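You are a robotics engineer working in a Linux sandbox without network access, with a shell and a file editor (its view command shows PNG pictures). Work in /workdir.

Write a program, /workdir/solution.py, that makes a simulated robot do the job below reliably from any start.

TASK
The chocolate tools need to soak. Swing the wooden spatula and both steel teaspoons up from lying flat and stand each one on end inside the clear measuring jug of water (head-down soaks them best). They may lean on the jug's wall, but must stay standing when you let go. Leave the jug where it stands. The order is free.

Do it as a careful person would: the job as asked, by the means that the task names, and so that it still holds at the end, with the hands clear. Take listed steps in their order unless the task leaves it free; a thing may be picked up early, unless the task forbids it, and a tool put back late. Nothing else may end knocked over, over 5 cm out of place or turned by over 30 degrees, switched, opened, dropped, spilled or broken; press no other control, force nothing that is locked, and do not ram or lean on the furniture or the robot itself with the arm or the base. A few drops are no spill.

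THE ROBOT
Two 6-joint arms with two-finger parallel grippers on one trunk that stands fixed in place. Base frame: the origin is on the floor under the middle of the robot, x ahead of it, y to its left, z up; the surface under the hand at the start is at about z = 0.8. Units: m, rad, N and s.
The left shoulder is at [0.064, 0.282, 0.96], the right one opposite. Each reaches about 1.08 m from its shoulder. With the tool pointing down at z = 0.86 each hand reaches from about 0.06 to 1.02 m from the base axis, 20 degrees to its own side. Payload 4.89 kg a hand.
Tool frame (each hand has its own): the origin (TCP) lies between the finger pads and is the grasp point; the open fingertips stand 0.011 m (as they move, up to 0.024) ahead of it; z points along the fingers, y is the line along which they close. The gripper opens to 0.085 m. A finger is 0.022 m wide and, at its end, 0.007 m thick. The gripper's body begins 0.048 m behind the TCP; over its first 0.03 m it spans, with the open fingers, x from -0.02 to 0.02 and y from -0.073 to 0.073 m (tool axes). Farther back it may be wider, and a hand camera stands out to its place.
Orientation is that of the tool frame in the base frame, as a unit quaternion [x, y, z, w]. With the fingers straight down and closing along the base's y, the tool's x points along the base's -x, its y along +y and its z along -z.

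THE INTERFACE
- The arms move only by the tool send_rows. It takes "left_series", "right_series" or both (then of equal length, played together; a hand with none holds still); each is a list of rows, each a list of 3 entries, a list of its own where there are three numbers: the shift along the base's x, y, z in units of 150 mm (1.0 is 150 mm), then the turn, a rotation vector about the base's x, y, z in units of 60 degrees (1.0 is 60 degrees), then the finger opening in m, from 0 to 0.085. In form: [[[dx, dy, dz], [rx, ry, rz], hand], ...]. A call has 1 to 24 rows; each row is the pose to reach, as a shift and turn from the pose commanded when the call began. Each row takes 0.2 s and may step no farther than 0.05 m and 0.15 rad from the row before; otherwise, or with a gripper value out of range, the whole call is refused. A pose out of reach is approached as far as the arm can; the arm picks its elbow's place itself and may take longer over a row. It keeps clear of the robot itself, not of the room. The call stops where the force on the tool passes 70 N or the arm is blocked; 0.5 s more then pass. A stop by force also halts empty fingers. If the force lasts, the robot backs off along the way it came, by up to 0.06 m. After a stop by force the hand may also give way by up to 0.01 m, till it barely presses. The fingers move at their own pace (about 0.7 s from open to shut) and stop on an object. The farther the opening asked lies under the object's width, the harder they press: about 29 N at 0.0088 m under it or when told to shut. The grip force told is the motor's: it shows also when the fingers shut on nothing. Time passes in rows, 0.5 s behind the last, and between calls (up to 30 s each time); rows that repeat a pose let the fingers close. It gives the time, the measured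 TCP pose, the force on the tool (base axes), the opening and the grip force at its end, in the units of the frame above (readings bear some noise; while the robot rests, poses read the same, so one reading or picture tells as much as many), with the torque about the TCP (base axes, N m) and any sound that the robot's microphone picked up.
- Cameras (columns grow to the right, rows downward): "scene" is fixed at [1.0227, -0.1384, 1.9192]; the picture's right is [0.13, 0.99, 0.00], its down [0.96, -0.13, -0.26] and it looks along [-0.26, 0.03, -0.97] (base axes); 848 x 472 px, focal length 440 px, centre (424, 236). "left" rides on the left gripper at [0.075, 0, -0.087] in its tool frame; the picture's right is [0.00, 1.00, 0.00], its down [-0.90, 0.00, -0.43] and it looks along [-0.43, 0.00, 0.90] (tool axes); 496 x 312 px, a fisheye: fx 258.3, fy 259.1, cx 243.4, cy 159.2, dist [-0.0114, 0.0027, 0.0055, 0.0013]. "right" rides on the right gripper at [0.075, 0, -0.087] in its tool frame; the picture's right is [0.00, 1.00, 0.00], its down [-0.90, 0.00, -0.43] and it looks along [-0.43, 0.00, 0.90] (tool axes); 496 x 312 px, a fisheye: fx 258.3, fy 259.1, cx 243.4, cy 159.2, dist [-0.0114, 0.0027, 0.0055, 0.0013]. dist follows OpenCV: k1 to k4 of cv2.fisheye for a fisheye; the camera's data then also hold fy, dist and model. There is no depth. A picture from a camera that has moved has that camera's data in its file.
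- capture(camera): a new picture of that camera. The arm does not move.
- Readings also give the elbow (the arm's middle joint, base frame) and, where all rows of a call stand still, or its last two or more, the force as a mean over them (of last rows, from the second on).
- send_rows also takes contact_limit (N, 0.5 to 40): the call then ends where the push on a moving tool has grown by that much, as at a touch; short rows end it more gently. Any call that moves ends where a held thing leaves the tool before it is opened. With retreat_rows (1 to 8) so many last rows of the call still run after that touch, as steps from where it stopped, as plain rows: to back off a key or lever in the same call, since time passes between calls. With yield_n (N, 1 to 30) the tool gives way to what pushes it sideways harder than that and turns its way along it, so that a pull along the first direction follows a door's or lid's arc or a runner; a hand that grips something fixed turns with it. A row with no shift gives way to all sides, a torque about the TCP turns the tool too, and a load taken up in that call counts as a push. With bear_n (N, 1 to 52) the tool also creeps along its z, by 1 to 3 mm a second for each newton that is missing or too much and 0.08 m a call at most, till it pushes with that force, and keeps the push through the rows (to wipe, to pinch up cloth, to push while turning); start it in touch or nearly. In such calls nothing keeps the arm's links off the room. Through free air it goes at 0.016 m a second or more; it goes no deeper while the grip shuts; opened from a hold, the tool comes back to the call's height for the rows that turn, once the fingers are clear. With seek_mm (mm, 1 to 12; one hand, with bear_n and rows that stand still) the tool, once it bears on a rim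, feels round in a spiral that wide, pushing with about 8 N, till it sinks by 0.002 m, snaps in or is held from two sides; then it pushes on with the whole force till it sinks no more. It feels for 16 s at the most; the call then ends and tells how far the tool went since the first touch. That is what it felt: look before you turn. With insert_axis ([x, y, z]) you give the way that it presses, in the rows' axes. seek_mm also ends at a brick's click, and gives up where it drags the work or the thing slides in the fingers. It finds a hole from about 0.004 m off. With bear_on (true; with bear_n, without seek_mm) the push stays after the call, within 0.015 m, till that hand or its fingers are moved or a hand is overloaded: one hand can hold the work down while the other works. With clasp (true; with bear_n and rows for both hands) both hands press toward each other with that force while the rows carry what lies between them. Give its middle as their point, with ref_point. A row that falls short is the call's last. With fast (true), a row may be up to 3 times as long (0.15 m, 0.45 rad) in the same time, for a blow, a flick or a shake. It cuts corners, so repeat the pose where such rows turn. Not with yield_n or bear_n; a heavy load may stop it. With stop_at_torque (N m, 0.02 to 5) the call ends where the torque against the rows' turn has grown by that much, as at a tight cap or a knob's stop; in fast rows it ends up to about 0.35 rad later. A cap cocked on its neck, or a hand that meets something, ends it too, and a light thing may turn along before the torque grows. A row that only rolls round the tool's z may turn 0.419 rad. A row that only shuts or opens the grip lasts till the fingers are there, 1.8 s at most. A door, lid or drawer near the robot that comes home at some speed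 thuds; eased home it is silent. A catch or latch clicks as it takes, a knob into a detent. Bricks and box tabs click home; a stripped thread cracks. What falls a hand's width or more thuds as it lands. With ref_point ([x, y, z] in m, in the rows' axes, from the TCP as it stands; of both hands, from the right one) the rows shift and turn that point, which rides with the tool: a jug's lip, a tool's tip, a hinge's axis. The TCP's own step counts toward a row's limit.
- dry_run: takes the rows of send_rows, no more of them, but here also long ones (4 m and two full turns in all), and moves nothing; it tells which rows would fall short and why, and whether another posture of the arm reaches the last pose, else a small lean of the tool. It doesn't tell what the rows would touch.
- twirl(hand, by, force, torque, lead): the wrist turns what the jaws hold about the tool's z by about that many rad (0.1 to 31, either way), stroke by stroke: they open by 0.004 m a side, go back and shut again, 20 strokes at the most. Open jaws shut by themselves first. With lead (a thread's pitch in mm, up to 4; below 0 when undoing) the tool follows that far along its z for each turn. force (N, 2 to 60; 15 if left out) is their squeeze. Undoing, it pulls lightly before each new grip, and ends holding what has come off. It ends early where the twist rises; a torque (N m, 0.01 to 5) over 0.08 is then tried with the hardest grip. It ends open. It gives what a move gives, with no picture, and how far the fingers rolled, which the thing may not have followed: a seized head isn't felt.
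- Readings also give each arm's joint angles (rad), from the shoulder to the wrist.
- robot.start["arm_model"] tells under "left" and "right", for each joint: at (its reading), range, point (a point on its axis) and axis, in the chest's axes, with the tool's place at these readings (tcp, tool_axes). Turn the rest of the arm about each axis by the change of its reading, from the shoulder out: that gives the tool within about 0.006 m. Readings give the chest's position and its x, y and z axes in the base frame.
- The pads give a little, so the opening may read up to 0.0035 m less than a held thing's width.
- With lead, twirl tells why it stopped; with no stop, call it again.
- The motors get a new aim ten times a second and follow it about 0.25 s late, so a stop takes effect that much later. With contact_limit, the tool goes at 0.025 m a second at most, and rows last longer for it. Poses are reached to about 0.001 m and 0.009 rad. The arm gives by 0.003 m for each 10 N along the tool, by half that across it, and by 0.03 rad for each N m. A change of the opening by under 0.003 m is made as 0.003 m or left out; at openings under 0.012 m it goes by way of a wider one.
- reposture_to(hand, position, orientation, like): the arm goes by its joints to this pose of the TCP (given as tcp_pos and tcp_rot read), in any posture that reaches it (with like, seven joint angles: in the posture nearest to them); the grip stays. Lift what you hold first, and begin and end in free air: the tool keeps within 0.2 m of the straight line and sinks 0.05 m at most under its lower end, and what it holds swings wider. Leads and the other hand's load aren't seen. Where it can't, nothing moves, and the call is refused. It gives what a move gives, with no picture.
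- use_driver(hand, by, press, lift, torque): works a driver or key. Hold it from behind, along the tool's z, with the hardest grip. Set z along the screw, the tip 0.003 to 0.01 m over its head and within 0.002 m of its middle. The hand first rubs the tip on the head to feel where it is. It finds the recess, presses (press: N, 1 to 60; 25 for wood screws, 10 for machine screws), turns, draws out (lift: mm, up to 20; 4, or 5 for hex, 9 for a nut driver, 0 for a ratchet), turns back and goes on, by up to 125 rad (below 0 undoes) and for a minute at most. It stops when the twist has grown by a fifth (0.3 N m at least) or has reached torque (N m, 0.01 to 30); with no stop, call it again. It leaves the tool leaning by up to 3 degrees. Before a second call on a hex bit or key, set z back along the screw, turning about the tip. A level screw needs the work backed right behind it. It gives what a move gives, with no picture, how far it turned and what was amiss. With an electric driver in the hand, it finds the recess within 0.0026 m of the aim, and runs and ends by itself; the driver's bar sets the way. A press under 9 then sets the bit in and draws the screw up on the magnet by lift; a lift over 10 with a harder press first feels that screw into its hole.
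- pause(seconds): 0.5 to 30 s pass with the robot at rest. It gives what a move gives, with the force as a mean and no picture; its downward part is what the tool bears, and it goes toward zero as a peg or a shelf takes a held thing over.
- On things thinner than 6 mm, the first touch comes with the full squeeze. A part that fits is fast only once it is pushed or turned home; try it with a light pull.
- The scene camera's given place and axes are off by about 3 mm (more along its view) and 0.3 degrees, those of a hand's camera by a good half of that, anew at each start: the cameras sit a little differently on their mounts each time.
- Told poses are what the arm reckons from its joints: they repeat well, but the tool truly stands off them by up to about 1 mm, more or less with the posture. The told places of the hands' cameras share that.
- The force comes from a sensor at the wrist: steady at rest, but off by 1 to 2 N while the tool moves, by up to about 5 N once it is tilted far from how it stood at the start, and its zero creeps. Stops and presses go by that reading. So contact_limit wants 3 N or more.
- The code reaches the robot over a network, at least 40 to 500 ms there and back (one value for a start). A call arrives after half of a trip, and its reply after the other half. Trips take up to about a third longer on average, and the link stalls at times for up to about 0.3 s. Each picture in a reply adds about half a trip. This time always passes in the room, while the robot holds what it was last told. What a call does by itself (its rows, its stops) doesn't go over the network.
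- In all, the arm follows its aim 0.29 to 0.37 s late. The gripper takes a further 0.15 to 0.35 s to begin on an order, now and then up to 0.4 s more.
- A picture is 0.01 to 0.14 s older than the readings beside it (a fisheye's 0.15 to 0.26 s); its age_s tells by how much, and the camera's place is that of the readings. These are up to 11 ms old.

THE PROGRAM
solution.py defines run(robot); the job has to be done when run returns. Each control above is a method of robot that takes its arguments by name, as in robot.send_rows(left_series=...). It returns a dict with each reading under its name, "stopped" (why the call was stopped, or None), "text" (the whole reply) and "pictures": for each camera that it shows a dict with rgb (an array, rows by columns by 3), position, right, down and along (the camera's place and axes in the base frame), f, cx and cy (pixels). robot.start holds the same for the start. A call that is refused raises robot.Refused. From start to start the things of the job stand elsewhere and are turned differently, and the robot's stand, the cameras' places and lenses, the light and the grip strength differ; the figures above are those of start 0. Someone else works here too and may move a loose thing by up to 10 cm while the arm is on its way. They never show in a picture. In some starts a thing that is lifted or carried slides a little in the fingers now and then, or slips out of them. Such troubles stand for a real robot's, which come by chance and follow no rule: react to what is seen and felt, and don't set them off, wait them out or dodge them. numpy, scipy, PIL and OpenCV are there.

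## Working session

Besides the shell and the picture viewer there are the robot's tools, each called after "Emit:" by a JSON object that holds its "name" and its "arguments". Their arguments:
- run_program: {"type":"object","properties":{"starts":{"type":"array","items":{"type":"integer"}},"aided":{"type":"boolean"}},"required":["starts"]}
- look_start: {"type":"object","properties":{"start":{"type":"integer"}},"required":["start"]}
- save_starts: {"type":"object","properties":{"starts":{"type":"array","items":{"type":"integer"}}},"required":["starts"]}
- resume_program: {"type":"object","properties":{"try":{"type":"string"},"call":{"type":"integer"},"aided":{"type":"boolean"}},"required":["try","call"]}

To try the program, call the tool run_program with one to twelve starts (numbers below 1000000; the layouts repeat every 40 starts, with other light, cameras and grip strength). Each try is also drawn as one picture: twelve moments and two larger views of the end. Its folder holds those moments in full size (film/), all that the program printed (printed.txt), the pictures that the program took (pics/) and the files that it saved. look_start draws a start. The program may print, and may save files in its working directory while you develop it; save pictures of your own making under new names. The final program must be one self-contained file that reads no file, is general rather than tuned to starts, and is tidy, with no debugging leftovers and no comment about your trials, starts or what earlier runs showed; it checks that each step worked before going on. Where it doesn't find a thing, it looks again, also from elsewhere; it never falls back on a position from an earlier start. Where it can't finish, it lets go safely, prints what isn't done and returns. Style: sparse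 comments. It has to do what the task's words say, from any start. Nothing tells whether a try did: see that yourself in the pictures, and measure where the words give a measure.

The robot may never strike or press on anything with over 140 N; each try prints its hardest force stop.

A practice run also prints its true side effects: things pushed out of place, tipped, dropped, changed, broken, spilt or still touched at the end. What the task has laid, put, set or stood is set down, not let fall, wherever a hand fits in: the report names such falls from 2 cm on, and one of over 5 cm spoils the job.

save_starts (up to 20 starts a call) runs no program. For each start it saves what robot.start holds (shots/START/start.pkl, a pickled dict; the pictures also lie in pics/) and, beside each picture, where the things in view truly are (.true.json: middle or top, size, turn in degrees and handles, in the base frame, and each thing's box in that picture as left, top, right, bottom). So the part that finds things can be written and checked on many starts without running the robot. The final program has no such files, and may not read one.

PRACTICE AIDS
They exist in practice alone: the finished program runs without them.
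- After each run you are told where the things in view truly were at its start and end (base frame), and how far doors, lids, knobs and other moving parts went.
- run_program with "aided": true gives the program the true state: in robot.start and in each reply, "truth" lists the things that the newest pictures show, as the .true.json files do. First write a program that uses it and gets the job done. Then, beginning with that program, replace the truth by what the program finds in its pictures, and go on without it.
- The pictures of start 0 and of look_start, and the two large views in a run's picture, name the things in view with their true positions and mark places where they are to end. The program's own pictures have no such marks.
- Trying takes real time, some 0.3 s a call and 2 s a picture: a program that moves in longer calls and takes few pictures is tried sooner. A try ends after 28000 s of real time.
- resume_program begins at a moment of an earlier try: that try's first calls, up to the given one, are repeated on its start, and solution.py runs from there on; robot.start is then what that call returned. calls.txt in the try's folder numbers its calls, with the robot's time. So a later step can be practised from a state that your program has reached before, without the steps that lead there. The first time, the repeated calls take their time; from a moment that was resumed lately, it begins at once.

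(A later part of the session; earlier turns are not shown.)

```bash
cd /workdir/dev; cat src/c_arm.py src/d_plan.py
```

```text
# ---------------------------------------------------------------- the arms

UPPER_ARM, FOREARM, WRIST_OFFSET, WRIST_LINK, TOOL_LENGTH = 0.425, 0.392, 0.134, 0.1, 0.2422
# Joint ranges that keep an arm off itself and the other arm, and away from singular postures.
JOINT_LOW, JOINT_HIGH = np.array([(-1.8, 1.0), (-1.5, 1.9), (0.16, 2.4), (0.6, 3.8), (0.4, 2.4), (-3.02, 3.02)]).T
PAD_HALF = 0.011
WIDE = 0.085
CAMERA_PLACE, CAMERA_PITCH = np.array([0.075, 0, -0.087]), 0.445


class Interrupted(Exception):
    """A step did not go as planned."""


def tool_axes(yaw, tilt):
    """Fingers down with the camera toward yaw, then leaning toward yaw by tilt."""
    yaw, tilt = np.broadcast_arrays(yaw, tilt)
    sin, cos = np.sin(tilt)[..., None], np.cos(tilt)[..., None]
    x, z = cos * heading(yaw) + sin * UP, sin * heading(yaw) - cos * UP
    return np.stack([x, np.cross(z, x), z], -1)


def fingertip(opening):
    """How far the fingertips stand ahead of the TCP."""
    return np.sqrt(0.0575 ** 2 - (opening / 2 - 0.0057) ** 2) - 0.033


def leeway(joints):
    """The least angle by which a posture lies within the joint ranges."""
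    folded = joints[..., 4] + 0.25 * joints[..., 3]
    return np.minimum(np.minimum(joints - JOINT_LOW, JOINT_HIGH - joints).min(-1), 3.1 - folded)


def strain(joints):
    """A cost that grows toward the ends of the joint ranges and a stretched elbow; infinite past them."""
    room = leeway(joints)
    return np.where(room > 0, 2 * np.maximum(0, 0.15 - room) + 2 * np.maximum(0, 0.55 - joints[..., 2]), np.inf)


@cache
def hand_points(opening, step):
    """Points along the outer edges of the fingers, their links and the camera, in tool axes."""
    gap, tip = opening / 2, fingertip(opening)
    edges = [[(x, gap + 0.0075, tip), (x, gap + 0.012, tip - 0.008), (x, gap + 0.013, tip - 0.037)]
             for x in (-PAD_HALF, PAD_HALF)]
    edges += [[(x, gap + 0.028, tip - 0.044), (x, 0.063 + gap / 4, -0.068), (x, 0.042, -0.095)]
              for x in (-0.0135, 0.0135)]
    edges += [[(x, gap + 0.012, tip - 0.04), (x, 0.02, -0.08)] for x in (-0.0195, 0.0195)]
    edges += [[(-0.056, 0.018, -0.083), (-0.056, 0.018, -0.12)],
              [(0.062, 0.016, -0.095), (0.087, 0.016, -0.082), (0.103, 0.016, -0.105)]]
    points = np.vstack([np.linspace(a, b, int(np.linalg.norm(np.subtract(a, b)) / step) + 2)
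                        for edge in edges for a, b in zip(edge, edge[1:])])
    points = np.unique(points.round(5), axis=0)
    return np.vstack([points, points * [1, -1, 1]])


class Arm:
    LINK_RADIUS = 0.048

    def __init__(self, robot, side, readings):
        self.robot, self.side, self.readings = robot, side, readings
        self.sign = 1 if side == "left" else -1
        self.base = np.add(robot.start["chest position"], robot.start["arm_model"][side]["point"][0])
        self.opening = WIDE
        self.failures = Counter()
        self.home = self.solve(self.base + 0.46 * heading(self.sign * 0.4) + 0.22 * UP,
                               tool_axes(np.pi + self.sign * 0.7, 0.0))

    @property
    def position(self):
        return np.array(self.readings[self.side + "_tcp_pos"])

    @property
    def axes(self):
        return Rotation.from_quat(self.readings[self.side + "_tcp_rot"]).as_matrix()

    @property
    def gap(self):
        return self.readings[self.side + "_finger_gap"]

    @property
    def holds(self):
        return self.opening == 0 and self.gap > 0.001

    @property
    def joints(self):
        joints = self.solve(self.position, self.axes)
        return joints if np.isfinite(joints).all() else np.delete(self.readings[self.side + "_joint angles"], 2)

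    def solve(self, position, axes):
        """Joint angles in the elbow-up posture; NaN out of reach."""
        x, z = axes[..., 0], axes[..., 2]
        wrist = position - TOOL_LENGTH * z - self.base
        with np.errstate(invalid="ignore", divide="ignore"):
            pan = bearing(wrist) + self.sign * np.arcsin(WRIST_OFFSET / np.hypot(wrist[..., 0], wrist[..., 1]))
            out, across = heading(pan), heading(pan + np.pi / 2)
            link = unit(np.cross(z, across))
            far, high = dot(wrist - WRIST_LINK * link, out), (wrist - WRIST_LINK * link)[..., 2]
            elbow = np.arccos((far ** 2 + high ** 2 - UPPER_ARM ** 2 - FOREARM ** 2) / (2 * UPPER_ARM * FOREARM))
            shoulder = np.arctan2(far, high) - np.arctan2(FOREARM * np.sin(elbow), UPPER_ARM + FOREARM * np.cos(elbow))
            return np.stack([-self.sign * pan, shoulder, elbow,
                             shoulder + elbow + np.arctan2(link[..., 2], dot(link, out)),
                             np.arccos(-self.sign * dot(z, across)),
                             self.sign * np.arctan2(dot(np.cross(link, x), z), -dot(link, x))], -1)

    def posture(self, joints):
        """The TCP's position and axes, and points along the links from the elbow to the palm."""
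        pan, shoulder, elbow, pitch, yaw, roll = np.moveaxis(joints[..., None], -2, 0)
        out, across = heading(-self.sign * pan[..., 0]), heading(np.pi / 2 - self.sign * pan[..., 0])
        bend = self.base + UPPER_ARM * (np.sin(shoulder) * out + np.cos(shoulder) * UP)
        first = bend + FOREARM * (np.sin(shoulder + elbow) * out + np.cos(shoulder + elbow) * UP)
        second = first - self.sign * WRIST_OFFSET * across
        link = np.cos(pitch - shoulder - elbow) * out + np.sin(pitch - shoulder - elbow) * UP
        third = second + WRIST_LINK * link
        z = np.sin(yaw) * np.cross(across, link) - self.sign * np.cos(yaw) * across
        x = self.sign * np.sin(roll) * np.cross(z, link) - np.cos(roll) * link
        stretches = ((bend, first, 15), (first + self.sign * 0.015 * across, second, 6),
                     (second - 0.02 * link, third, 5), (third - 0.02 * z, third + 0.125 * z, 6))
        links = np.concatenate([np.linspace(a, b, n, axis=-2) for a, b, n in stretches], -2)
        return third + TOOL_LENGTH * z, np.stack([x, np.cross(z, x), z], -1), links

    def balls(self):
        """Centres and radii of balls that cover the arm as it stands."""
        gap, tip = self.gap / 2, fingertip(min(self.gap, WIDE))
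        finger = np.vstack([np.linspace([0, gap + 0.005, tip - 0.005, 0.013], [0, gap + 0.007, tip - 0.035, 0.014], 7),
                            np.linspace([0, gap + 0.013, tip - 0.043, 0.018], [0, 0.04 + gap / 4, -0.07, 0.018], 6)])
        hand = np.vstack([finger, finger * [1, -1, 1, 1], [0, 0, -0.08, 0.045], [0.08, 0, -0.1, 0.035]])
        links = self.posture(self.joints)[2]
        return (np.vstack([carried(self.position, self.axes, hand[:, :3]), links]),
                np.concatenate([hand[:, 3], np.full(len(links), 0.06)]))

    def paths(self, goal):
        """Paths of joint angles to a goal, ever more arched: first with the TCP on a straight course, then swinging."""
        start, share = self.joints, np.linspace(0, 1, 81)[:, None]
        here, there = self.posture(np.array([start, goal]))[0]
        for straight, arch, ramp in product((True, False), (0, 0.08, 0.16, 0.25, 0.4, 0.6), (0.35, 0.12)):
            rise = arch * (1 - np.clip(1 - np.minimum(share, 1 - share) / ramp, 0, 1) ** 2)
            along = share if ramp > 0.2 else np.clip((share - 0.06) / 0.88, 0, 1)
            path = start + along * (goal - start) - rise * [0, 1, 0, 1, 0, 0]
            if straight:
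                path = self.solve(here + along * (there - here) + 0.6 * rise * UP, self.posture(path)[1])
            if leeway(path).min() > min(leeway(start), 0) - 0.02 and np.abs(np.diff(path, axis=0)).max() < 0.15:
                yield path

    def send(self, positions, axes, opening=None, **options):
        """Play poses as rows; gives the reason of a stop, or None."""
        self.opening = self.opening if opening is None else opening
        for first in range(0, len(positions), 24):
            shifts = (np.array(positions[first:first + 24]) - self.position) / 0.15
            turns = Rotation.from_matrix(np.array(axes[first:first + 24]) @ self.axes.T).as_rotvec() / (np.pi / 3)
            rows = [[shift.tolist(), turn.tolist(), float(self.opening)] for shift, turn in zip(shifts, turns)]
            series = {self.side + "_series": rows}
            if len(rows) > 1 and "fall short" in self.robot.dry_run(**series)["text"]:
                raise Interrupted(f"the way of the {self.side} hand is out of reach")
            self.readings.update(self.robot.send_rows(**series, **options))
            if self.readings["stopped"]:
                return self.readings["stopped"]
        return None

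    def arrive(self, stop, position):
        if stop or np.linalg.norm(self.position - position) > 0.01:
            raise Interrupted(f"the {self.side} hand did not arrive ({stop or 'out of reach'})")

    def line(self, position, axes=None, opening=None, step=0.03, **options):
        start, turned = self.position, self.axes
        turn = np.zeros(3) if axes is None else Rotation.from_matrix(axes @ turned.T).as_rotvec()
        count = int(max(np.linalg.norm(position - start) / step, np.linalg.norm(turn) / 0.1)) + 1
        shares = np.arange(1, count + 1)[:, None] / count
        return self.send(start + shares * (position - start), Rotation.from_rotvec(shares * turn).as_matrix() @ turned,
                         opening, **options)

    def move(self, position, axes=None, opening=None, step=0.03):
        self.arrive(self.line(position, axes, opening, step), position)

    def feel(self, position, step, force=4):
        """Move slowly toward a place; gives whether something was touched on the way."""
        stop = self.line(position, step=step, contact_limit=force)
        if stop and "force on the tool changed" not in stop:
            raise Interrupted(f"the {self.side} hand was stopped ({stop})")
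        return bool(stop)

    def grip(self, opening):
        self.send([self.position], [self.axes], opening)

    def pinch(self):
        """Shut the fingers, drawing back as their tips move out."""
        while self.opening > 0.036:
            opening = self.opening - 0.008
            self.move(self.position - (fingertip(opening) - fingertip(self.opening)) * self.axes[:, 2], opening=opening)
        self.grip(0.0)

    def follow(self, path, opening=None):
        """Go along a dense path of joint angles, easing in and out."""
        positions, axes, _ = self.posture(path)
        turns = Rotation.from_matrix(axes[1:] @ np.swapaxes(axes[:-1], 1, 2)).magnitude()
        way = np.cumsum([0, *np.maximum(np.linalg.norm(np.diff(positions, axis=0), axis=1) / 0.04, turns / 0.115)])
        paces = np.ones(int(way[-1]) + 2)
        paces[[0, -1]] = 0.5
        marks = np.cumsum(paces) * way[-1] / paces.sum()
        positions, axes, _ = self.posture(np.column_stack([np.interp(marks, way, joint) for joint in path.T]))
        self.arrive(self.send(positions, axes, opening), positions[-1])



# ---------------------------------------------------------------- planning

CLUTTER_TOP = TABLE + 0.065
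DRAG, DRAG_FEE = 0.05, 1.6
ABOVE_JUG = (JUG_RIM - JUG_FLOOR + 0.03) * UP


@dataclass(eq=False)
class Grip:
    """The TCP's pose in the frame of a lying tool, with the lowest fingertip edge on the table at a station."""
    shape: Shape
    station: float
    tilt: float
    reverse: bool = False
    cost: float = 0.0

    def __post_init__(self):
        self.axes = tool_axes(np.pi * self.reverse, self.tilt)
        self.edge = np.array([-PAD_HALF * np.sign(self.tilt), 0, fingertip(0.01)])
        self.position = np.array([self.station, 0, 0]) - self.axes @ self.edge

    def held(self):
        return (self.shape.points - self.position) @ self.axes

    def pose(self, position, axes, skew=0.0):
        """The TCP's pose for a pose of the tool, turned by skew about the pinch."""
        turned = axes @ level_axes(skew) @ self.axes
        return position + self.station * axes[..., 0] - turned @ self.edge, turned

    def as_seen(self, picture, position, axes):
        """The grip as the hand's camera shows it, with the TCP at this pose."""
        turned = axes @ self.axes.T
        picture = seen_from(picture, position - turned @ self.position, turned)
        view = TopView(picture, (self.station, -0.07), (1.7 * self.shape.end, 0.07), 0.001)
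        slide, pivot = view.find_slip(self.shape, self.station)
        return Grip(self.shape, self.station - slide, self.tilt + pivot)

    def hover(self, axes):
        """The shift from the pinch to a place from which the hand's camera sees the tool."""
        height = 0.1 if self.shape is SPOON else 0.14
        camera = self.position + self.axes @ CAMERA_PLACE + height * UP
        ahead = camera[0] * (1 if self.reverse else -1)
        near, far = camera[2] * np.tan(self.tilt - CAMERA_PITCH + np.array([-0.22, 0.22]))
        return height * UP + (ahead - np.clip(ahead, near, far)) * np.cross(UP, axes[..., 1])

    def opening(self, skew):
        """The opening that lets both fingers pass the tool."""
        position, axes = self.pose(np.zeros(3), np.eye(3), skew)
        x, y, z = ((self.shape.points - position) @ axes).T
        between = (np.abs(x) < PAD_HALF + 0.006) & (z < self.edge[2] + 0.006) & (z > -0.03)
        return max(0.03, round(2 * np.abs(y[between]).max() + 0.016, 3))

    def price(self, skew):
        return self.cost + 1.2 * skew ** 2 + 0.2 * abs(skew)


@dataclass(eq=False)
class Hook(Grip):
    """Shut fingertips set down in a teaspoon's bowl or beside a handle, to drag the tool."""
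    beside: float = 0.0

    def pose(self, position, axes, skew=0.0):
        return super().pose(position + self.beside * axes[..., 1], axes, skew)

    def opening(self, skew):
        return 0.0

    def price(self, skew):
        return self.cost


@cache
def final_grips(shape):
    """Grips from which a tool can be stood in the jug: the hand leans toward the head."""
    if shape is SPOON:
        return [Grip(shape, -0.033, np.radians(tilt)) for tilt in (51, 56)]
    return [Grip(shape, -0.035, np.radians(tilt), cost=(50 - tilt) / 60) for tilt in (30, 40, 50)]


@cache
def moving_grips(shape):
    """Grips for laying a tool down elsewhere, the cheapest near its balance point."""
    stations = (0.003, -0.012, -0.03, -0.042, -0.054) if shape is SPOON else (0.03, -0.02, -0.08)
    grips = []
    for station, tilt, reverse in product(stations, (-40, -32, -25, -15, 0, 15, 25, 32, 40, 48, 56), (False, True)):
        head_side = (tilt > 0) != reverse
        if shape is SPOON and station > 0 and (tilt == 0 or head_side and abs(tilt) < 35):
            station -= 0.006
        flimsy = 50 * max(0, -0.03 - station) if shape is SPOON else 0
        cost = abs(tilt) / 150 + 6 * abs(station - stations[0]) + flimsy
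        grips.append(Grip(shape, station, np.radians(tilt), reverse, cost))
    return grips


@cache
def hooks(shape):
    places = list(product((0.005, -0.025) if shape is SPOON else (0.03, -0.06), (-0.024, 0.024)))
    return [Hook(shape, station, np.radians(tilt), cost=tilt / 150 + 20 * abs(beside), beside=beside)
            for (station, beside), tilt in product(places + [(0.046, 0.0)] * (shape is SPOON), (15, 35, 48, 56))]


@dataclass
class Pick:
    arm: Arm
    grip: Grip
    skew: float
    cost: float

    def pose(self, tool):
        return self.grip.pose(tool.position, level_axes(tool.yaw), self.skew)


@dataclass
class Stand:
    """A pose of the TCP that stands the held tool on the jug's floor, leaning toward a side, and the way out."""
    shape: Shape
    side: float
    position: np.ndarray
    axes: np.ndarray
    retreat: np.ndarray
    cost: float


def box_distance(*gaps):
    """Distance from a box, given the gaps along its axes; negative inside."""
    return np.sqrt(sum(np.maximum(gap, 0) ** 2 for gap in gaps)) + np.minimum(np.max(gaps, 0), 0)


class Room:
    """What the arms have to keep clear of while they go for the first of the tools, and the choices that follow."""

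    def __init__(self, view, jug, standing, tools=()):
        self.view, self.jug, self.standing = view, jug, standing
        self.front = view.front_edge(jug.position[0])
        known = (view.places[..., 0] < self.front + 0.01) | view.behind(jug, view.places, 0.075)
        flat = self.footprint(tools, 0.016)
        specks = view.clutter() & ~known & ~flat
        cores = self.way_to(~ndimage.binary_fill_holes(self.way_to(specks) < 0.011)) > 0.026
        self.to_solid = np.minimum(self.way_to(cores) - 0.018, self.way_to(~view.seen & ~known) + 0.01)
        self.to_speck = self.way_to(specks | self.footprint(tools[1:], 0.005))
        self.to_anything = np.minimum(self.to_solid, self.way_to(specks | flat))

    def footprint(self, tools, margin):
        return np.any([tool.covers(self.view.places, margin) for tool in tools], 0)

    def way_to(self, mask):
        return ndimage.distance_transform_edt(~mask) * self.view.cell

    def lookup(self, values, points):
        cells = np.nan_to_num((points[..., :2] - self.view.low) / self.view.cell).round().astype(int)
        return values[np.clip(cells[..., 0], 0, len(values) - 1), np.clip(cells[..., 1], 0, values.shape[1] - 1)]

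    def jug_distance(self, points, hollow=False):
        """Distance from the jug and from a spatula that stands in it."""
        x, y, z = np.moveaxis((points - self.jug.position) @ level_axes(self.jug.yaw), -1, 0)
        z = z + TABLE
        out = np.hypot(x, y) - np.interp(z, [TABLE, JUG_RIM], [BASE_RADIUS, RIM_RADIUS])
        parts = [box_distance(np.abs(out + 0.001) - 0.0015 if hollow else out, z - JUG_RIM),
                 box_distance(np.abs(x - 0.08) - 0.022, np.abs(y) - 0.013, z - JUG_RIM + 0.005),
                 box_distance(np.abs(x + 0.066) - 0.007, np.abs(y) - 0.02, np.abs(z - JUG_RIM + 0.015) - 0.015)]
        for other in self.standing:
            if other.shape is SPATULA:
                handle = (0.053 + 0.25 * (z - JUG_RIM))[..., None] * heading(other.side - self.jug.yaw)
                off = np.hypot(x - handle[..., 0], y - handle[..., 1]) - 0.008 - 0.2 * np.maximum(z - JUG_RIM, 0)
                parts.append(box_distance(off, z - TABLE - 0.305))
        return np.min(parts, 0)

    def clearance(self, arm, joints, hand, hollow=False):
        """Least distance of the links and of the hand's points from the jug, and the undersides of both."""
        position, axes, links = arm.posture(joints)
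        points = carried(position, axes, hand)
        return (self.jug_distance(links).min(-1) - arm.LINK_RADIUS, self.jug_distance(points, hollow).min(-1),
                links - arm.LINK_RADIUS * UP, points)

    def risk(self, points, radius):
        """The cost of bringing these points down over clutter."""
        solid = np.clip(1 + (radius - self.lookup(self.to_solid, points)) / 0.012, 0, 1)
        speck = np.clip(1 + (radius - self.lookup(self.to_speck, points)) / 0.012, 0, 1)
        depth = CLUTTER_TOP - points[..., 2]
        return (2.0 * solid * np.clip(depth / 0.03, 0, 1) + 0.3 * speck * np.clip(depth / 0.02 - 2, 0, 1)).max(-1)

    def reach_down(self, arm, grip, position, yaw, skew=0.0):
        """The cost of bringing the hand straight down onto a tool at each of these poses."""
        tcp, axes = grip.pose(position, level_axes(yaw), skew)
        joints = arm.solve(np.array([tcp, tcp + 0.04 * UP, tcp + grip.hover(axes)]), axes[None])
        cost = strain(joints).max(0) + grip.price(skew)
        fits = np.isfinite(cost)
        if not fits.any():
            return cost
        hand = hand_points(grip.opening(skew), 0.02)
        if (hand @ grip.axes[2] + grip.position[2])[hand[:, 2] < -0.03].min() < 0.012:
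            return cost + np.inf
        to_links, to_hand, (links, _), (points, _) = self.clearance(arm, joints[::2, fits], hand)
        gap = np.minimum(to_links, to_hand).min(0)
        over_table = np.where(links[..., 0] > self.front - 0.04, links[..., 2], np.inf).min(1) - TABLE
        risk = np.maximum(self.risk(links, 0.035), self.risk(points, 0.0))
        cost[fits] += np.where((gap > 0.006) & (over_table > 0.015), 25 * np.maximum(0, 0.03 - gap) + risk, np.inf)
        return cost

    def picks(self, arm, tool, grips, skews):
        """For each grip that can be had, its best pick; the cheapest first."""
        found = []
        for grip in grips:
            best = Pick(arm, grip, 0.0, np.inf)
            for skew in np.radians(sorted(skews, key=abs)):
                if grip.price(skew) < best.cost and grip.opening(skew) < 0.075:
                    cost = self.reach_down(arm, grip, tool.position[None], np.array([tool.yaw]), skew)[0]
                    best = min(best, Pick(arm, grip, skew, cost + 0.6 * arm.failures[grip]), key=lambda pick: pick.cost)
            found.append(best)
        return sorted((pick for pick in found if np.isfinite(pick.cost)), key=lambda pick: pick.cost)

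    def stand(self, arm, grip, blocked=()):
        """The best way to stand a held tool in the jug with its head near the wall, or None."""
        shape = grip.shape
        feet, leans, rolls = ((0.018, 0.014, 0.01), (8, 6), (0,)) if shape is SPOON else ((0.03,), (7,), (0, 180))
        side, foot, lean, roll = grid(np.radians(range(0, 360, 10)), feet, np.radians(leans), np.radians(rolls)).T
        turn = Rotation.from_euler("ZYX", np.column_stack([side + np.pi, np.pi / 2 - lean, roll])).as_matrix()
        origin = self.jug.position + foot[:, None] * heading(side) + (JUG_FLOOR - TABLE) * UP - turn @ shape.tip
        position, axes = origin + turn @ grip.position, turn @ grip.axes
        sideways = -heading(side) * np.sign(dot(heading(side), axes[..., 2]))[:, None]
        retreat = 0.03 * (UP - axes[..., 2]) if shape is SPOON else 0.09 * sideways + 0.05 * UP
        joints = arm.solve(np.array([position, position + ABOVE_JUG, position + retreat]), axes[None])
        cost = strain(joints).max(0) + 30 * (feet[0] - foot) - lean + 0.15 * (2 - np.sin(joints[0, :, 4]))
        # The spout, opposite the handle, gives a leaning tool no hold.
        cost += 5 * np.maximum(0, 0.6 - np.abs(wrap(side - self.jug.yaw - np.pi)))
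        for other in self.standing:
            cost += 2 * (np.abs(wrap(side - other.side)) - 2.1) ** 2
        for other in blocked:
            cost += 8 * np.maximum(0, 1 - np.abs(wrap(side - other.side)))
        fits = np.isfinite(cost)
        if not fits.any():
            return None
        to_links, to_hand, _, _ = self.clearance(arm, joints[0, fits], hand_points(0.016, 0.004), hollow=True)
        cost[fits] += np.where((to_links > 0.012) & (to_hand > 0.002), 100 * np.maximum(0, 0.009 - to_hand), np.inf)
        best = np.nan_to_num(cost, nan=np.inf).argmin()
        if not np.isfinite(cost[best]):
            return None
        return Stand(shape, side[best], position[best], axes[best], retreat[best], cost[best])

    def spots(self, shape, near):
        """Poses on bare table, well behind its edge, with a cost for each and for the way there."""
        x, y, yaw = grid(np.arange(0.08, 0.3, 0.035) + self.front, span(0.6, 0.04), np.radians(range(0, 360, 20))).T
        position = np.column_stack([x, y, np.full_like(x, TABLE)])
        points = carried(position, level_axes(yaw), shape.points)
        room = np.minimum(self.lookup(self.to_anything, points), self.jug_distance(points) - 0.04).min(1)
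        inside = points[..., 0].min(1) - self.front
        way = np.linspace(near, position, 12)
        over_things = np.clip(1 - np.minimum(self.lookup(self.to_solid, way), self.jug_distance(way)) / 0.07, 0, 1)
        cost = (15 * np.maximum(0, 0.04 - room) + 8 * np.maximum(0, 0.07 - inside) + 2 * over_things.mean(0)
                + 4 * np.maximum(0, x - self.front - 0.16) + 0.6 * np.linalg.norm(position - near, axis=1))
        keep = (room > 0.015) & (inside > 0.03)
        return position[keep], yaw[keep], cost[keep]

    def plan(self, arms, tool, patience):
        """A pick and, unless it can go straight on to the jug, the pose to which it moves the tool."""
        stands = [(arm, grip, self.stand(arm, grip)) for arm, grip in product(arms, final_grips(tool.shape))]
        finals = [(arm, grip, stand.cost) for arm, grip, stand in stands
                  if stand and self.lookouts(arm, 0, grip.held())]
        if not finals:
            return None, None
        skews = (0,) if tool.shape is SPOON else (-20, -10, 0, 10, 20)
        options = [(pick.cost + extra, pick, None) for arm, grip, extra in finals
                   for pick in self.picks(arm, tool, [grip], skews)]
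        fee = min(final[2] for final in finals) + patience
        if all(option[0] > fee for option in options):
            options += self.relays(arms, tool, finals, patience - 0.5)
        if all(option[0] > fee + DRAG_FEE for option in options):
            options += self.drags(arms, tool, fee + DRAG_FEE)
        return min(options, key=lambda option: option[0], default=(0, None, None))[1:]

    def relays(self, arms, tool, finals, fee):
        position, yaw, cost = self.spots(tool.shape, tool.position)
        cost += fee + np.min([self.reach_down(arm, grip, position, yaw) + extra for arm, grip, extra in finals], 0)
        keep = np.argsort(cost)[:400]
        position, yaw, cost = position[keep], yaw[keep], cost[keep]
        options = []
        for arm in arms:
            for pick in self.picks(arm, tool, moving_grips(tool.shape), range(-50, 51, 10))[:8]:
                turn = np.abs(wrap(yaw - tool.yaw - pick.skew))
                total = cost + pick.cost + 0.5 * self.reach_down(arm, pick.grip, position, yaw) + 0.03 * turn
                if np.isfinite(total).any():
                    best = total.argmin()
                    options.append((total[best], pick, Lying(tool.shape, position[best], yaw[best])))
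        return options

    def drags(self, arms, tool, fee):
        ways = COMPASS[::10]
        position, yaw = tool.position + DRAG * heading(ways), np.full(len(ways), tool.yaw)
        points = carried(position, level_axes(yaw), tool.shape.points)
        room = np.min([self.lookup(self.to_solid, points), self.lookup(self.to_speck, points),
                       self.jug_distance(points) - 0.03, points[..., 0] - self.front - 0.04], (0, 2))
        options = []
        for arm in arms:
            far = np.linalg.norm(position - arm.base, axis=1)
            cost = fee + 20 * np.maximum(0, 0.025 - room) + 8 * np.maximum(0, far - max(0.95, far.min()))
            for pick in self.picks(arm, tool, hooks(tool.shape), range(-180, 180, 12)):
                hook = pick.grip
                total = (cost + 0.5 * pick.cost + 0.3 * self.reach_down(arm, hook, position, yaw, pick.skew)
                         + 0.5 * arm.failures[hook.station, hook.beside])
                total[hook.beside * np.sin(tool.yaw - ways) < 0.7 * abs(hook.beside)] = np.inf
                options.append((total.min(), pick, Lying(tool.shape, position[total.argmin()], tool.yaw)))
        return [option for option in options if np.isfinite(option[0])]

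    def lookouts(self, arm, yaw, held):
        """Poses for looking into the jug, with a held tool beside it and over the table; the best first."""
        turn, shift, back = grid(span(np.pi, 0.35), (-0.08, 0.08) if len(held) else (0,), (0.03, 0.1, 0.17)).T
        axes = tool_axes(yaw + turn, -0.1 - 1.7 * back)
        height = 0.18 - (axes[:, 2] @ held.T).min(1) if len(held) else np.full(len(turn), 0.33)
        offset = np.column_stack([back, shift, height])
        position = self.jug.position + (level_axes(yaw + turn) @ offset[..., None])[..., 0]
        cost = (strain(arm.solve(position, axes)) + 0.5 * np.abs(turn) + np.linalg.norm(position - arm.position, axis=1)
                + 8 * back + 10 * np.maximum(0, self.front + 0.1 - position[:, 0]))
        clear = self.jug_distance(carried(position, axes, np.vstack([hand_points(WIDE, 0.02), held]))).min(1) > 0.01
        return [(position[i], axes[i]) for i in np.argsort(cost) if clear[i] and np.isfinite(cost[i])]

    def route(self, arm, goal, hand):
        """A path of joint angles to the goal, arched as far as it takes to pass over everything."""
        routes = []
        for path in arm.paths(goal):
            to_links, to_hand, links, points = self.clearance(arm, path, hand)
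            low = np.concatenate([links, points], 1)
            height = np.where(low[..., 0] > self.front - 0.05, low[..., 2], 2.0).min(1) - CLUTTER_TOP
            gaps = np.array([to_links, to_hand, height])
            growth = np.linspace(0, 0.15, len(path))
            at_ends = np.minimum(gaps[:, :1] + growth, gaps[:, -1:] + growth[::-1])
            routes.append(((gaps - np.minimum(0.024, at_ends - 0.002)).min(), path))
            if routes[-1][0] >= 0:
                return path
        shortfall, path = max(routes, key=lambda route: route[0], default=(-1, None))
        if shortfall < -0.012:
            raise Interrupted(f"no clear way for the {arm.side} arm")
        return path
```

```bash
cd /workdir/dev; cat src/e_job.py
```

```text
# ---------------------------------------------------------------- the job

LIKELY = {SPOON: 0.55, SPATULA: 0.43}
SURE = {SPOON: 0.48, SPATULA: 0.42}
WIDEST_GAP = {SPOON: 0.0105, SPATULA: 0.016}
JUG_SURE, STANDS_SURE = 0.22, 0.35
ROLLED_GAP = 0.0042
REACH = 1.11
SWEEP = grid((0.78, 0.95), (-0.3, 0.0, 0.3), (TABLE,))
NOTHING = np.empty((0, 3))


class Job:
    def __init__(self, robot):
        self.robot, self.readings = robot, dict(robot.start)
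        self.troubles = (Interrupted, robot.Refused)
        self.arms = [Arm(robot, side, self.readings) for side in ("left", "right")]
        self.standing, self.misses = [], []
        self.room = self.jug_in_scene = self.taken = None
        self.rolls = self.vain_searches = 0

    @property
    def todo(self):
        done = Counter(tool.shape for tool in self.standing if tool.seen)
        return list((Counter([SPOON, SPOON, SPATULA]) - done).elements())

    def view(self, camera, low, high, cell):
        self.readings.update(self.robot.pause(seconds=0.5))
        picture = self.robot.capture(camera=camera)["pictures"][camera]
        hidden = np.any([silhouette(picture, *arm.balls()) for arm in self.arms], 0)
        return TopView({**picture, "hidden": hidden}, low, high, cell)

    def close_view(self, arm, middle, half):
        return self.view(arm.side, middle - half, middle + half, 0.001)

    def nearest(self, place):
        return min(self.arms, key=lambda arm: np.linalg.norm(arm.base - place))

    def go(self, arm, position, axes, held=NOTHING):
        for other in self.arms:
            if other is not arm:
                self.park(other)
        goal = arm.solve(position, axes)
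        if not np.isfinite(strain(goal)):
            raise Interrupted(f"the {arm.side} hand cannot reach {position.round(2)}")
        opening = 0.0 if len(held) else WIDE
        arm.follow(self.room.route(arm, goal, np.vstack([hand_points(opening, 0.02), held])), opening)

    def park(self, arm):
        if np.abs(arm.joints - arm.home).max() > 0.1 and not arm.holds:
            arm.follow(self.room.route(arm, arm.home, hand_points(WIDE, 0.02)), WIDE)

    def overlook(self, place, half):
        """A view of a stretch of the table from a hand's camera high above it."""
        arm = self.nearest(place)
        inward, back = bearing(arm.base - place), np.array([0.13, 0.2, 0.27, 0.34])
        position, axes = place + back[:, None] * heading(inward) + 0.34 * UP, tool_axes(inward, 0.26 - 2 * back)
        best = np.argmin(strain(arm.solve(position, axes)) + back)
        self.go(arm, position[best], axes[best])
        return self.close_view(arm, place, half)

    def sweep(self):
        for place in SWEEP:
            with suppress(Interrupted):
                yield self.overlook(place, 0.3)

    def find_jug(self, scene):
        """Settle where the jug stands, unless the scene camera shows it unmoved."""
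        in_scene = scene.find_jug()
        if self.jug_in_scene and apart(in_scene, self.jug_in_scene) < 0.005:
            return
        self.room = Room(scene, in_scene, self.standing)
        for guess in chain([in_scene], (view.find_jug() for view in self.sweep())):
            if guess.score > JUG_SURE:
                self.room, arm = Room(scene, guess, self.standing), self.nearest(guess.position)
                with suppress(Interrupted):
                    self.look_at_jug(arm, bearing(arm.base - guess.position))
                    self.jug_in_scene = in_scene
                    return
        raise Interrupted("the jug is nowhere to be seen")

    def look_at_jug(self, arm, yaw, held=NOTHING):
        """Bring the jug's place up to date from above; gives the view."""
        for rank in (0, 2, 4, 0):
            poses, jug = self.room.lookouts(arm, yaw, held), self.room.jug
            if not poses:
                break
            self.go(arm, *poses[rank % len(poses)], held)
            view = self.close_view(arm, jug.position, 0.22)
            seen = view.find_jug()
            if seen.score > JUG_SURE + 0.5 * apart(seen, jug):
                self.room.jug = Jug(seen.position, jug.yaw)
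                if apart(seen, jug) < 0.025:
                    return view
        self.jug_in_scene = None
        raise Interrupted("the jug is not where it seemed")

    def candidates(self, view, shape, known):
        """What may be a tool that still lies on the table and is no part of a known one; the likeliest first."""
        def merit(tool):
            return tool.score + 0.03 * self.vain_searches - 0.12 * sum(apart(tool, miss) < 0.03 for miss in self.misses)

        found = [tool for tool in view.find_tools(shape)
                 if merit(tool) > LIKELY[shape] and not view.behind(self.room.jug, tool.position, 0.055)
                 and not any(other.covers(tool.points, 0.015).mean() > 0.8 for other in known)
                 and np.hypot(*(tool.points - self.nearest(tool.position).base).T[:2]).min() < REACH]
        return sorted(found, key=merit, reverse=True)[:self.todo.count(shape)]

    def survey(self):
        """The tool to take next: a teaspoon while one is left, as the spatula would stand in the hand's way."""
        scene = self.view("scene", (0.36, -0.7), (1.3, 0.75), 0.002)
        self.find_jug(scene)
        shapes, known = dict.fromkeys(self.todo), []
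        for shape in reversed(shapes):
            known += self.candidates(scene, shape, known)
        for shape in shapes:
            likely = [tool for tool in known if tool.shape is shape]
            for found in chain([likely], (self.candidates(view, shape, known) for view in self.sweep())):
                if found:
                    others = [tool for tool in known if tool is not found[0]]
                    self.room = Room(scene, self.room.jug, self.standing, [found[0], *others])
                    return found[0]
        self.vain_searches += 1
        self.misses.clear()
        for shape in shapes:
            self.recount(shape)
        raise Interrupted("no tool in sight on the table")

    def spot_again(self, view, tool):
        """The tool as a close view shows it; the farther it has moved, the better it has to match."""
        best = max(view.find_tools(tool.shape, 30), key=lambda seen: seen.score - apart(seen, tool))
        return best if best.score - min(apart(best, tool), 0.1) > SURE[tool.shape] else None

    def hover_over(self, tool, patience):
        """Bring a hand over a tool; gives the pick, the tool as seen from there, and where to move it first."""
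        for _ in range(5):
            pick, spot = self.room.plan(self.arms, tool, patience)
            if pick is None:
                break
            position, axes = pick.pose(tool)
            self.go(pick.arm, position + pick.grip.hover(axes), axes)
            half = tool.shape.end + 0.13
            seen = self.spot_again(self.close_view(pick.arm, tool.position, half), tool)
            if seen and self.still_fits(pick, tool, seen):
                return pick, seen, spot
            if not seen:
                pick.arm.failures[pick.grip] += 1
                seen = self.spot_again(self.overlook(tool.position, half), tool)
            if not seen:
                break
            tool = seen
        self.misses.append(tool)
        raise Interrupted(f"no {tool.shape.name} to take hold of at {tool.position.round(2)}")

    def still_fits(self, pick, planned, seen):
        cost = self.room.reach_down(pick.arm, pick.grip, seen.position[None], np.array([seen.yaw]), pick.skew)[0]
        return apart(planned, seen) < 0.025 and abs(wrap(planned.yaw - seen.yaw)) < 0.2 and cost < pick.cost + 1

    def drag(self, pick, tool, spot):
        arm, shift = pick.arm, spot.position - tool.position
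        position, axes = pick.pose(tool)
        position = position - 0.004 * unit(shift)
        arm.failures[pick.grip.station, pick.grip.beside] += 1
        arm.move(position + 0.05 * UP, axes, 0.0)
        arm.move(position + 0.03 * UP)
        if arm.feel(position - 0.006 * UP, 0.002):
            arm.feel(arm.position + 1.2 * shift, 0.004, 15)
        arm.move(arm.position + 0.04 * UP)

    def pick_up(self, pick, tool):
        arm, grip = pick.arm, pick.grip
        position, axes = pick.pose(tool)
        arm.move(position + 0.05 * UP, axes, grip.opening(pick.skew))
        touch = position + (fingertip(0.01) - fingertip(arm.opening)) * axes[:, 2]
        arm.move(touch + 0.025 * UP, axes)
        on_table = arm.feel(touch - 0.008 * UP, 0.002) and arm.position[2] < touch[2] + 0.004
        if on_table:
            arm.move(arm.position + 0.0005 * UP)
            arm.pinch()
            if arm.gap > WIDEST_GAP[tool.shape]:
                arm.grip(max(0.034, arm.gap + 0.01))
                self.misses.append(tool)
        self.taken = grip, position, axes
        if not arm.holds:
            arm.failures[grip] += 1
            raise Interrupted(f"missed the {tool.shape.name}" if on_table else "the fingers did not meet the table")
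        arm.move(arm.position + 0.03 * UP, step=0.012)
        arm.move(position + 0.1 * UP, step=0.025)
        if not arm.holds:
            raise Interrupted(f"lost the {tool.shape.name}")

    def lay_down(self, arm, grip, position, axes):
        self.go(arm, position + grip.hover(axes), axes, grip.held())
        arm.move(position + 0.03 * UP)
        self.set_down(arm, position - 0.006 * UP)

    def set_down(self, arm, lowest):
        arm.feel(lowest, 0.002)
        arm.move(arm.position + 0.001 * UP)
        arm.grip(0.034)
        arm.move(arm.position + 0.04 * UP)

    def check_hold(self, arm, shape):
        """A teaspoon that has rolled onto its faces between the pads would topple when let go."""
        if not arm.holds:
            raise Interrupted(f"lost the {shape.name}")
        if arm.gap < ROLLED_GAP and self.rolls < 12:
            self.rolls += 1
            raise Interrupted(f"the {shape.name} has rolled in the fingers")

    def put_in(self, arm, taken):
        grip, blocked = taken, []
        for _ in range(4):
            self.check_hold(arm, grip.shape)
            stand = self.room.stand(arm, grip, blocked)
            if stand:
                yaw = stand.side + np.pi * (stand.axes[:, 0] @ heading(stand.side) < 0)
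                picture = self.look_at_jug(arm, yaw, grip.held()).picture
                self.check_hold(arm, grip.shape)
                grip = taken.as_seen(picture, arm.position, arm.axes)
                stand = self.room.stand(arm, grip, blocked)
            if not stand:
                break
            self.go(arm, stand.position + ABOVE_JUG, stand.axes, grip.held())
            self.check_hold(arm, grip.shape)
            if self.lower(arm, stand):
                self.check_hold(arm, grip.shape)
                return self.let_go(arm, stand)
            blocked.append(stand)
            arm.move(stand.position + ABOVE_JUG, step=0.015)
        raise Interrupted(f"the {grip.shape.name} does not get down to the jug's floor")

    def lower(self, arm, stand):
        """Lower the held tool; gives whether it now rests on the floor with the jug's water round it."""
        if arm.feel(stand.position + 0.016 * UP, 0.02) or not arm.feel(stand.position - 0.014 * UP, 0.0013, 3):
            return False
        place = self.room.jug.position
        return arm.position[2] < stand.position[2] + 0.013 and self.close_view(arm, place, 0.2).shows_water(place)

    def let_go(self, arm, stand):
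        arm.move(arm.position + 0.0005 * UP)
        arm.grip(0.016 if stand.shape is SPOON else 0.045)
        self.standing.append(Standing(stand.shape, stand.side, seen=False))
        arm.move(arm.position + stand.retreat, step=0.015)
        if stand.shape is SPOON:
            arm.move(arm.position + 0.06 * UP)
            view = self.look_at_jug(arm, stand.side + np.pi)
        else:
            view = self.close_view(arm, self.room.jug.position, 0.3)
        if not self.confirm(view, stand.shape, stand.side + span(0.4, 0.02)):
            self.recount(stand.shape)

    def confirm(self, view, shape, sides):
        """Gives whether the view shows one more tool standing in the jug on one of these sides, and notes it."""
        for other in self.standing:
            sides = sides[np.abs(wrap(sides - other.side)) >= 0.6 * other.seen]
        side, match = view.find_standing(shape, self.room.jug, sides) if len(sides) else (0, 0)
        if match > STANDS_SURE:
            self.standing[:] = [other for other in self.standing if other.seen or other.shape is not shape]
            self.standing.append(Standing(shape, side, seen=True))
        return match > STANDS_SURE

    def recount(self, shape):
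        """Look across the jug from all round for a tool that is not accounted for."""
        self.clear_hands()
        arm = self.nearest(self.room.jug.position)
        for turn in (0, 1.6, -1.6, np.pi):
            view = self.look_at_jug(arm, bearing(arm.base - self.room.jug.position) + turn)
            if self.confirm(view, shape, bearing(self.room.jug.position - view.camera) + span(1.0, 0.02)):
                return

    def stand_next(self):
        tool = self.survey()
        for patience in (0.9, 2.0, 4.0, 8.0):
            pick, tool, spot = self.hover_over(tool, patience)
            if isinstance(pick.grip, Hook):
                return self.drag(pick, tool, spot)
            self.pick_up(pick, tool)
            if spot is None:
                return self.put_in(pick.arm, pick.grip)
            self.lay_down(pick.arm, pick.grip, *pick.grip.pose(spot.position, level_axes(spot.yaw)))
            tool = spot

    def withdraw(self, arm):
        """Rise clear of the table and the jug, lay a tool that is still held back where it was, and park."""
        if arm.opening == 0 and not arm.holds:
            arm.grip(0.016)
        points = np.vstack([hand_points(arm.opening, 0.02), self.taken[0].held() if arm.holds else NOTHING])
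        points = carried(arm.position, arm.axes, points)
        near_jug = np.linalg.norm((points - self.room.jug.position)[:, :2], axis=1) < RIM_RADIUS
        rise = (np.where(near_jug, JUG_RIM, CLUTTER_TOP) + 0.02 - points[:, 2]).max()
        if rise > 0:
            arm.line(arm.position + rise * UP, step=0.015)
        if arm.holds:
            self.lay_down(arm, *self.taken)
        self.park(arm)

    def clear_hands(self):
        for arm, tries_left in product(self.arms, (2, 1, 0)):
            try:
                self.withdraw(arm)
            except self.troubles as trouble:
                print("Backing off:", trouble)
                with suppress(*self.troubles):
                    if arm.holds and not tries_left:
                        self.set_down(arm, np.array([*arm.position[:2], TABLE]))
                    arm.line(arm.position + 0.05 * UP, step=0.02)

    def run(self):
        for _ in range(60):
            try:
                self.stand_next()
            except self.troubles as trouble:
                print("Trying again:", trouble)
            self.clear_hands()
            if not self.todo or self.vain_searches == 4:
                break
        if self.todo:
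            print("Not seen standing in the jug:", ", ".join(shape.name for shape in self.todo))
        else:
            print("The spatula and both teaspoons stand in the jug.")


def run(robot):
    Job(robot).run()
```

```bash
cd /workdir/dev; cat t23.py; cat src/z_debug.py; cat lib.py; ls; ls ../runs | tail -30
```

```text
from lib import *
import sys,re
out=[]
for r in sorted(sum([glob.glob('/workdir/runs/'+a+'*') for a in sys.argv[1:]],[])):
    L=open(r+'/log.txt').read().splitlines(); g0=None
    for l in L:
        m=re.search(r'rows pick_up . 1 .* gap (0\.00\d+)',l)
        if m: g0=float(m.group(1))
        if ' PIC ' in l and l.split()[4].endswith('put_in/look_at_jug'):
            f=r+'/c%03d.pkl'%int(l.split()[2]); d=pickle.load(open(f,'rb')); e=d['extra']
            if e[1]!='teaspoon': continue
            s=e[0]; P=np.array(d['readings'][s+'_tcp_pos']); A=Rotation.from_quat(d['readings'][s+'_tcp_rot']).as_matrix()
            t=[t for k,t in d['now'].items() if k in 'LR' and t['centre'][2]>.95]
            if not t: continue
            t=t[0]; g=Grip(SPOON,e[2],e[3]); turned=A@g.axes.T; O=P-turned@g.position
            c=(np.array(t['centre'])-O)@turned
            yaw,tilt=np.radians(t['yaw']),np.radians(t['tilt'])
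            h=(np.array(t['handles'][0])-O)@turned
            out.append(dict(f=f,g0=g0,gap=d['readings'][s+'_finger_gap'],c=c,h=h,t=t,turned=turned,O=O,P=P,A=A,g=g))
pickle.dump([{k:v for k,v in o.items() if k!='g'}|{'e':(o['g'].station,o['g'].tilt)} for o in out],open('held.pkl','wb'))
for o in sorted(out,key=lambda o:o['c'][0]):
    d=pickle.load(open(o['f'],'rb')); n=o['g'].as_seen(hid(d),o['P'],o['A'])
    print(o['f'][14:].ljust(22),o['g0'],o['gap'],'t%3d'%o['t']['tilt'],'centre',(1000*o['c']).round(),'est slide %3.0f pivot %5.2f'%(1000*(o['g'].station-n.station),n.tilt-o['g'].tilt))


import pickle as _pickle, sys as _sys, time as _time
_S = {"truth": {}, "n": 0, "t": 0}
_NAMES = {"teaspoon": "R", "stirring spoon": "L", "wooden spatula": "W", "measuring jug": "J"}


def _log(*a):
    with open("log.txt", "a") as f:
        _print("%6.1f" % _S["t"], *a, file=f)


def _note(r):
    _S["t"] = r.get("time", _S["t"])
    for t in r.get("truth") or []:
        k = _NAMES.get(t["name"])
        if k:
            _S["truth"][k] = t


def _stack():
    f, names = _sys._getframe(2), []
    while f:
        if isinstance(f.f_locals.get("self"), Job) and not f.f_code.co_name.startswith("<"):
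            names.append(f.f_code.co_name)
        f = f.f_back
    return "/".join(n for n in names[::-1] if n not in ("run", "stand_next", "wrapper", "view", "close_view"))


class _Robot:
    def __init__(self, robot):
        self._r, self.start, self.Refused = robot, robot.start, robot.Refused
        self._last = dict(robot.start)
        _note(robot.start)

    def send_rows(self, **k):
        side = "left" if "left_series" in k else "right"
        try:
            r = self._r.send_rows(**k)
        except self.Refused as e:
            _log("REFUSED", e)
            raise
        _note(r)
        self._last = r
        _log("  rows", _stack(), side[0], len(k[side + "_series"]), r[side + "_tcp_pos"], "gap", r[side + "_finger_gap"],
             "F", r[side + "_wrist_force"], "TOUCH" if "tool changed" in (r["stopped"] or "") else (r["stopped"] or "")[:110], "SOUND " + str(r.get("sound")) if r.get("sound") else "")
        return r

    def capture(self, camera):
        r = self._r.capture(camera=camera)
        _note(r)
        _S["n"] += 1
        now = {_NAMES[t["name"]]: t for t in r.get("truth") or [] if t["name"] in _NAMES}
        _pickle.dump(dict(camera=camera, picture=r["pictures"][camera], readings={k: v for k, v in self._last.items() if k not in ("pictures", "truth")},
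                          truth=dict(_S["truth"]), now=now, tag=_stack(), extra=_S.get("extra"), start={k: self.start[k] for k in ("arm_model", "chest position")}),
                     open("c%03d.pkl" % _S["n"], "wb"))
        _log("PIC", _S["n"], camera, _stack(), " ".join("%s%s y%d t%d z%s" % (k, t["centre"], t["yaw"], t["tilt"], t["foot_top_z"]) for k, t in now.items()))
        return r

    def __getattr__(self, name):
        def call(**k):
            r = getattr(self._r, name)(**k)
            _note(r)
            if "time" in r:
                self._last = r
            return r
        return call


def _show(x):
    if isinstance(x, (list, tuple)):
        return "[" + ", ".join(_show(y) for y in x) + "]"
    if isinstance(x, (Lying, Jug)):
        return "%s(%.3f %.3f y%.0f s%.2f)" % (x.shape.name if isinstance(x, Lying) else "jug", *x.position[:2], np.degrees(x.yaw), x.score)
    if isinstance(x, Pick):
        _S["extra"] = (x.arm.side, x.grip.shape.name, x.grip.station, x.grip.tilt, x.grip.reverse)
        return "%s(%s u%.3f tilt%.0f rev%d skew%.0f c%.2f)" % (type(x.grip).__name__, x.arm.side, x.grip.station, np.degrees(x.grip.tilt), x.grip.reverse, np.degrees(x.skew), x.cost) + (" beside %.3f" % x.grip.beside if isinstance(x.grip, Hook) else "")
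    if isinstance(x, Stand):
        return "stand(side%.0f %s z%s c%.2f)" % (np.degrees(x.side), x.position.round(4), x.axes[:, 2].round(2), x.cost)
    if isinstance(x, (float, np.floating)):
        return "%.3f" % x
    if isinstance(x, np.ndarray):
        return str(x.round(3).tolist())
    return type(x).__name__ if isinstance(x, (Grip, Arm)) else str(x)


def _trace(cls, name, cut=None):
    if not hasattr(cls, name):
        return
    plain = getattr(cls, name)

    def wrapper(self, *a, **k):
        t = _time.time()
        out = plain(self, *a, **k)
        if name != "stand" or _sys._getframe(1).f_code.co_name not in ("plan", "finals", "<listcomp>"):
            _log(name.upper(), _show(out[:cut] if cut else out), "%.1fs" % (_time.time() - t))
        return out
    setattr(cls, name, wrapper)


_trace(TopView, "find_tools", 4)
_trace(TopView, "find_jug")
_trace(TopView, "find_slip")
_trace(TopView, "find_standing")
for _n in ("plan", "stand"):
    _trace(Room, _n)
for _n in ("survey", "water", "look_in_jug", "spot_again"):
    _trace(Job, _n)
_print = print


def print(*a):
    _log("PRINT", *a)
    _print("%.0f" % _S["t"], *a)


def run(robot):
    robot = _Robot(robot)
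    Job(robot).run()
    robot.capture(camera="scene")
from data import *
import glob, types
for f in sorted(glob.glob('/workdir/dev/src/[a-y]_*.py')): exec(compile(open(f).read(),f,'exec'))
def truth_things(T):
    t=T['measuring jug']; jug=Jug(np.array([*jug_axis(t),TABLE]),np.radians(t['yaw']))
    return jug,[Lying(SPOON if 'spoon' in n else SPATULA,np.array([*T[n]['centre'][:2],TABLE]),np.radians(T[n]['yaw'])) for n in ('teaspoon','stirring spoon','wooden spatula')]
def offline(i):
    st=load(i); rob=types.SimpleNamespace(start=st); rd=dict(st); arms=[Arm(rob,s,rd) for s in('left','right')]
    v=TopView({**st['pictures']['scene'],'hidden':np.zeros(st['pictures']['scene']['rgb'].shape[:2],bool)},(.36,-.7),(1.3,.75),.002); jug,tools=truth_things(truth(i))
    return arms,v,jug,tools

def hid(d):
    rob=types.SimpleNamespace(start=d['start']); return {**d['picture'],'hidden':np.any([silhouette(d['picture'],*Arm(rob,s,d['readings']).balls()) for s in('left','right')],0)}
build.sh
cam.py
data.py
dbg.py
e1.py
e2.py
e3.py
e4.py
ed.py
evalplan.py
evalsee.py
featview.py
fit_held.py
fit_lean.py
fit_lean2.py
held.pkl
held_data.py
inhand.py
kin.py
lib.py
m0.png
m12.png
m16.png
m4.png
m8.png
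mont.py
o1
p1.txt
p1o.txt
p2.txt
p2o.txt
sheet.py
show.py
src
src_v1
src_v2
src_v3
src_v4
story.py
t1.py
t10.py
t11.py
t12.py
t13.py
t14.py
t15.py
t16.py
t17.py
t18.py
t19.py
t2.py
t20.py
t21.py
t22.py
t23.py
t3.py
t4.py
t5.py
t6.py
t7.py
t8.py
t9.py
tops.py
z.png
z2.png
zoom.py
zz_force.py
019_start80
019_start81
019_start82
019_start83
019_start85
019_start87
019_start90
019_start92
019_start93
019_start96
019_start97
019_start99
020_start123
020_start125
020_start127
020_start59
020_start84
020_start86
020_start88
020_start89
020_start91
020_start94
020_start95
020_start98
021_start120
021_start121
021_start122
021_start124
021_start131
021_start139
```

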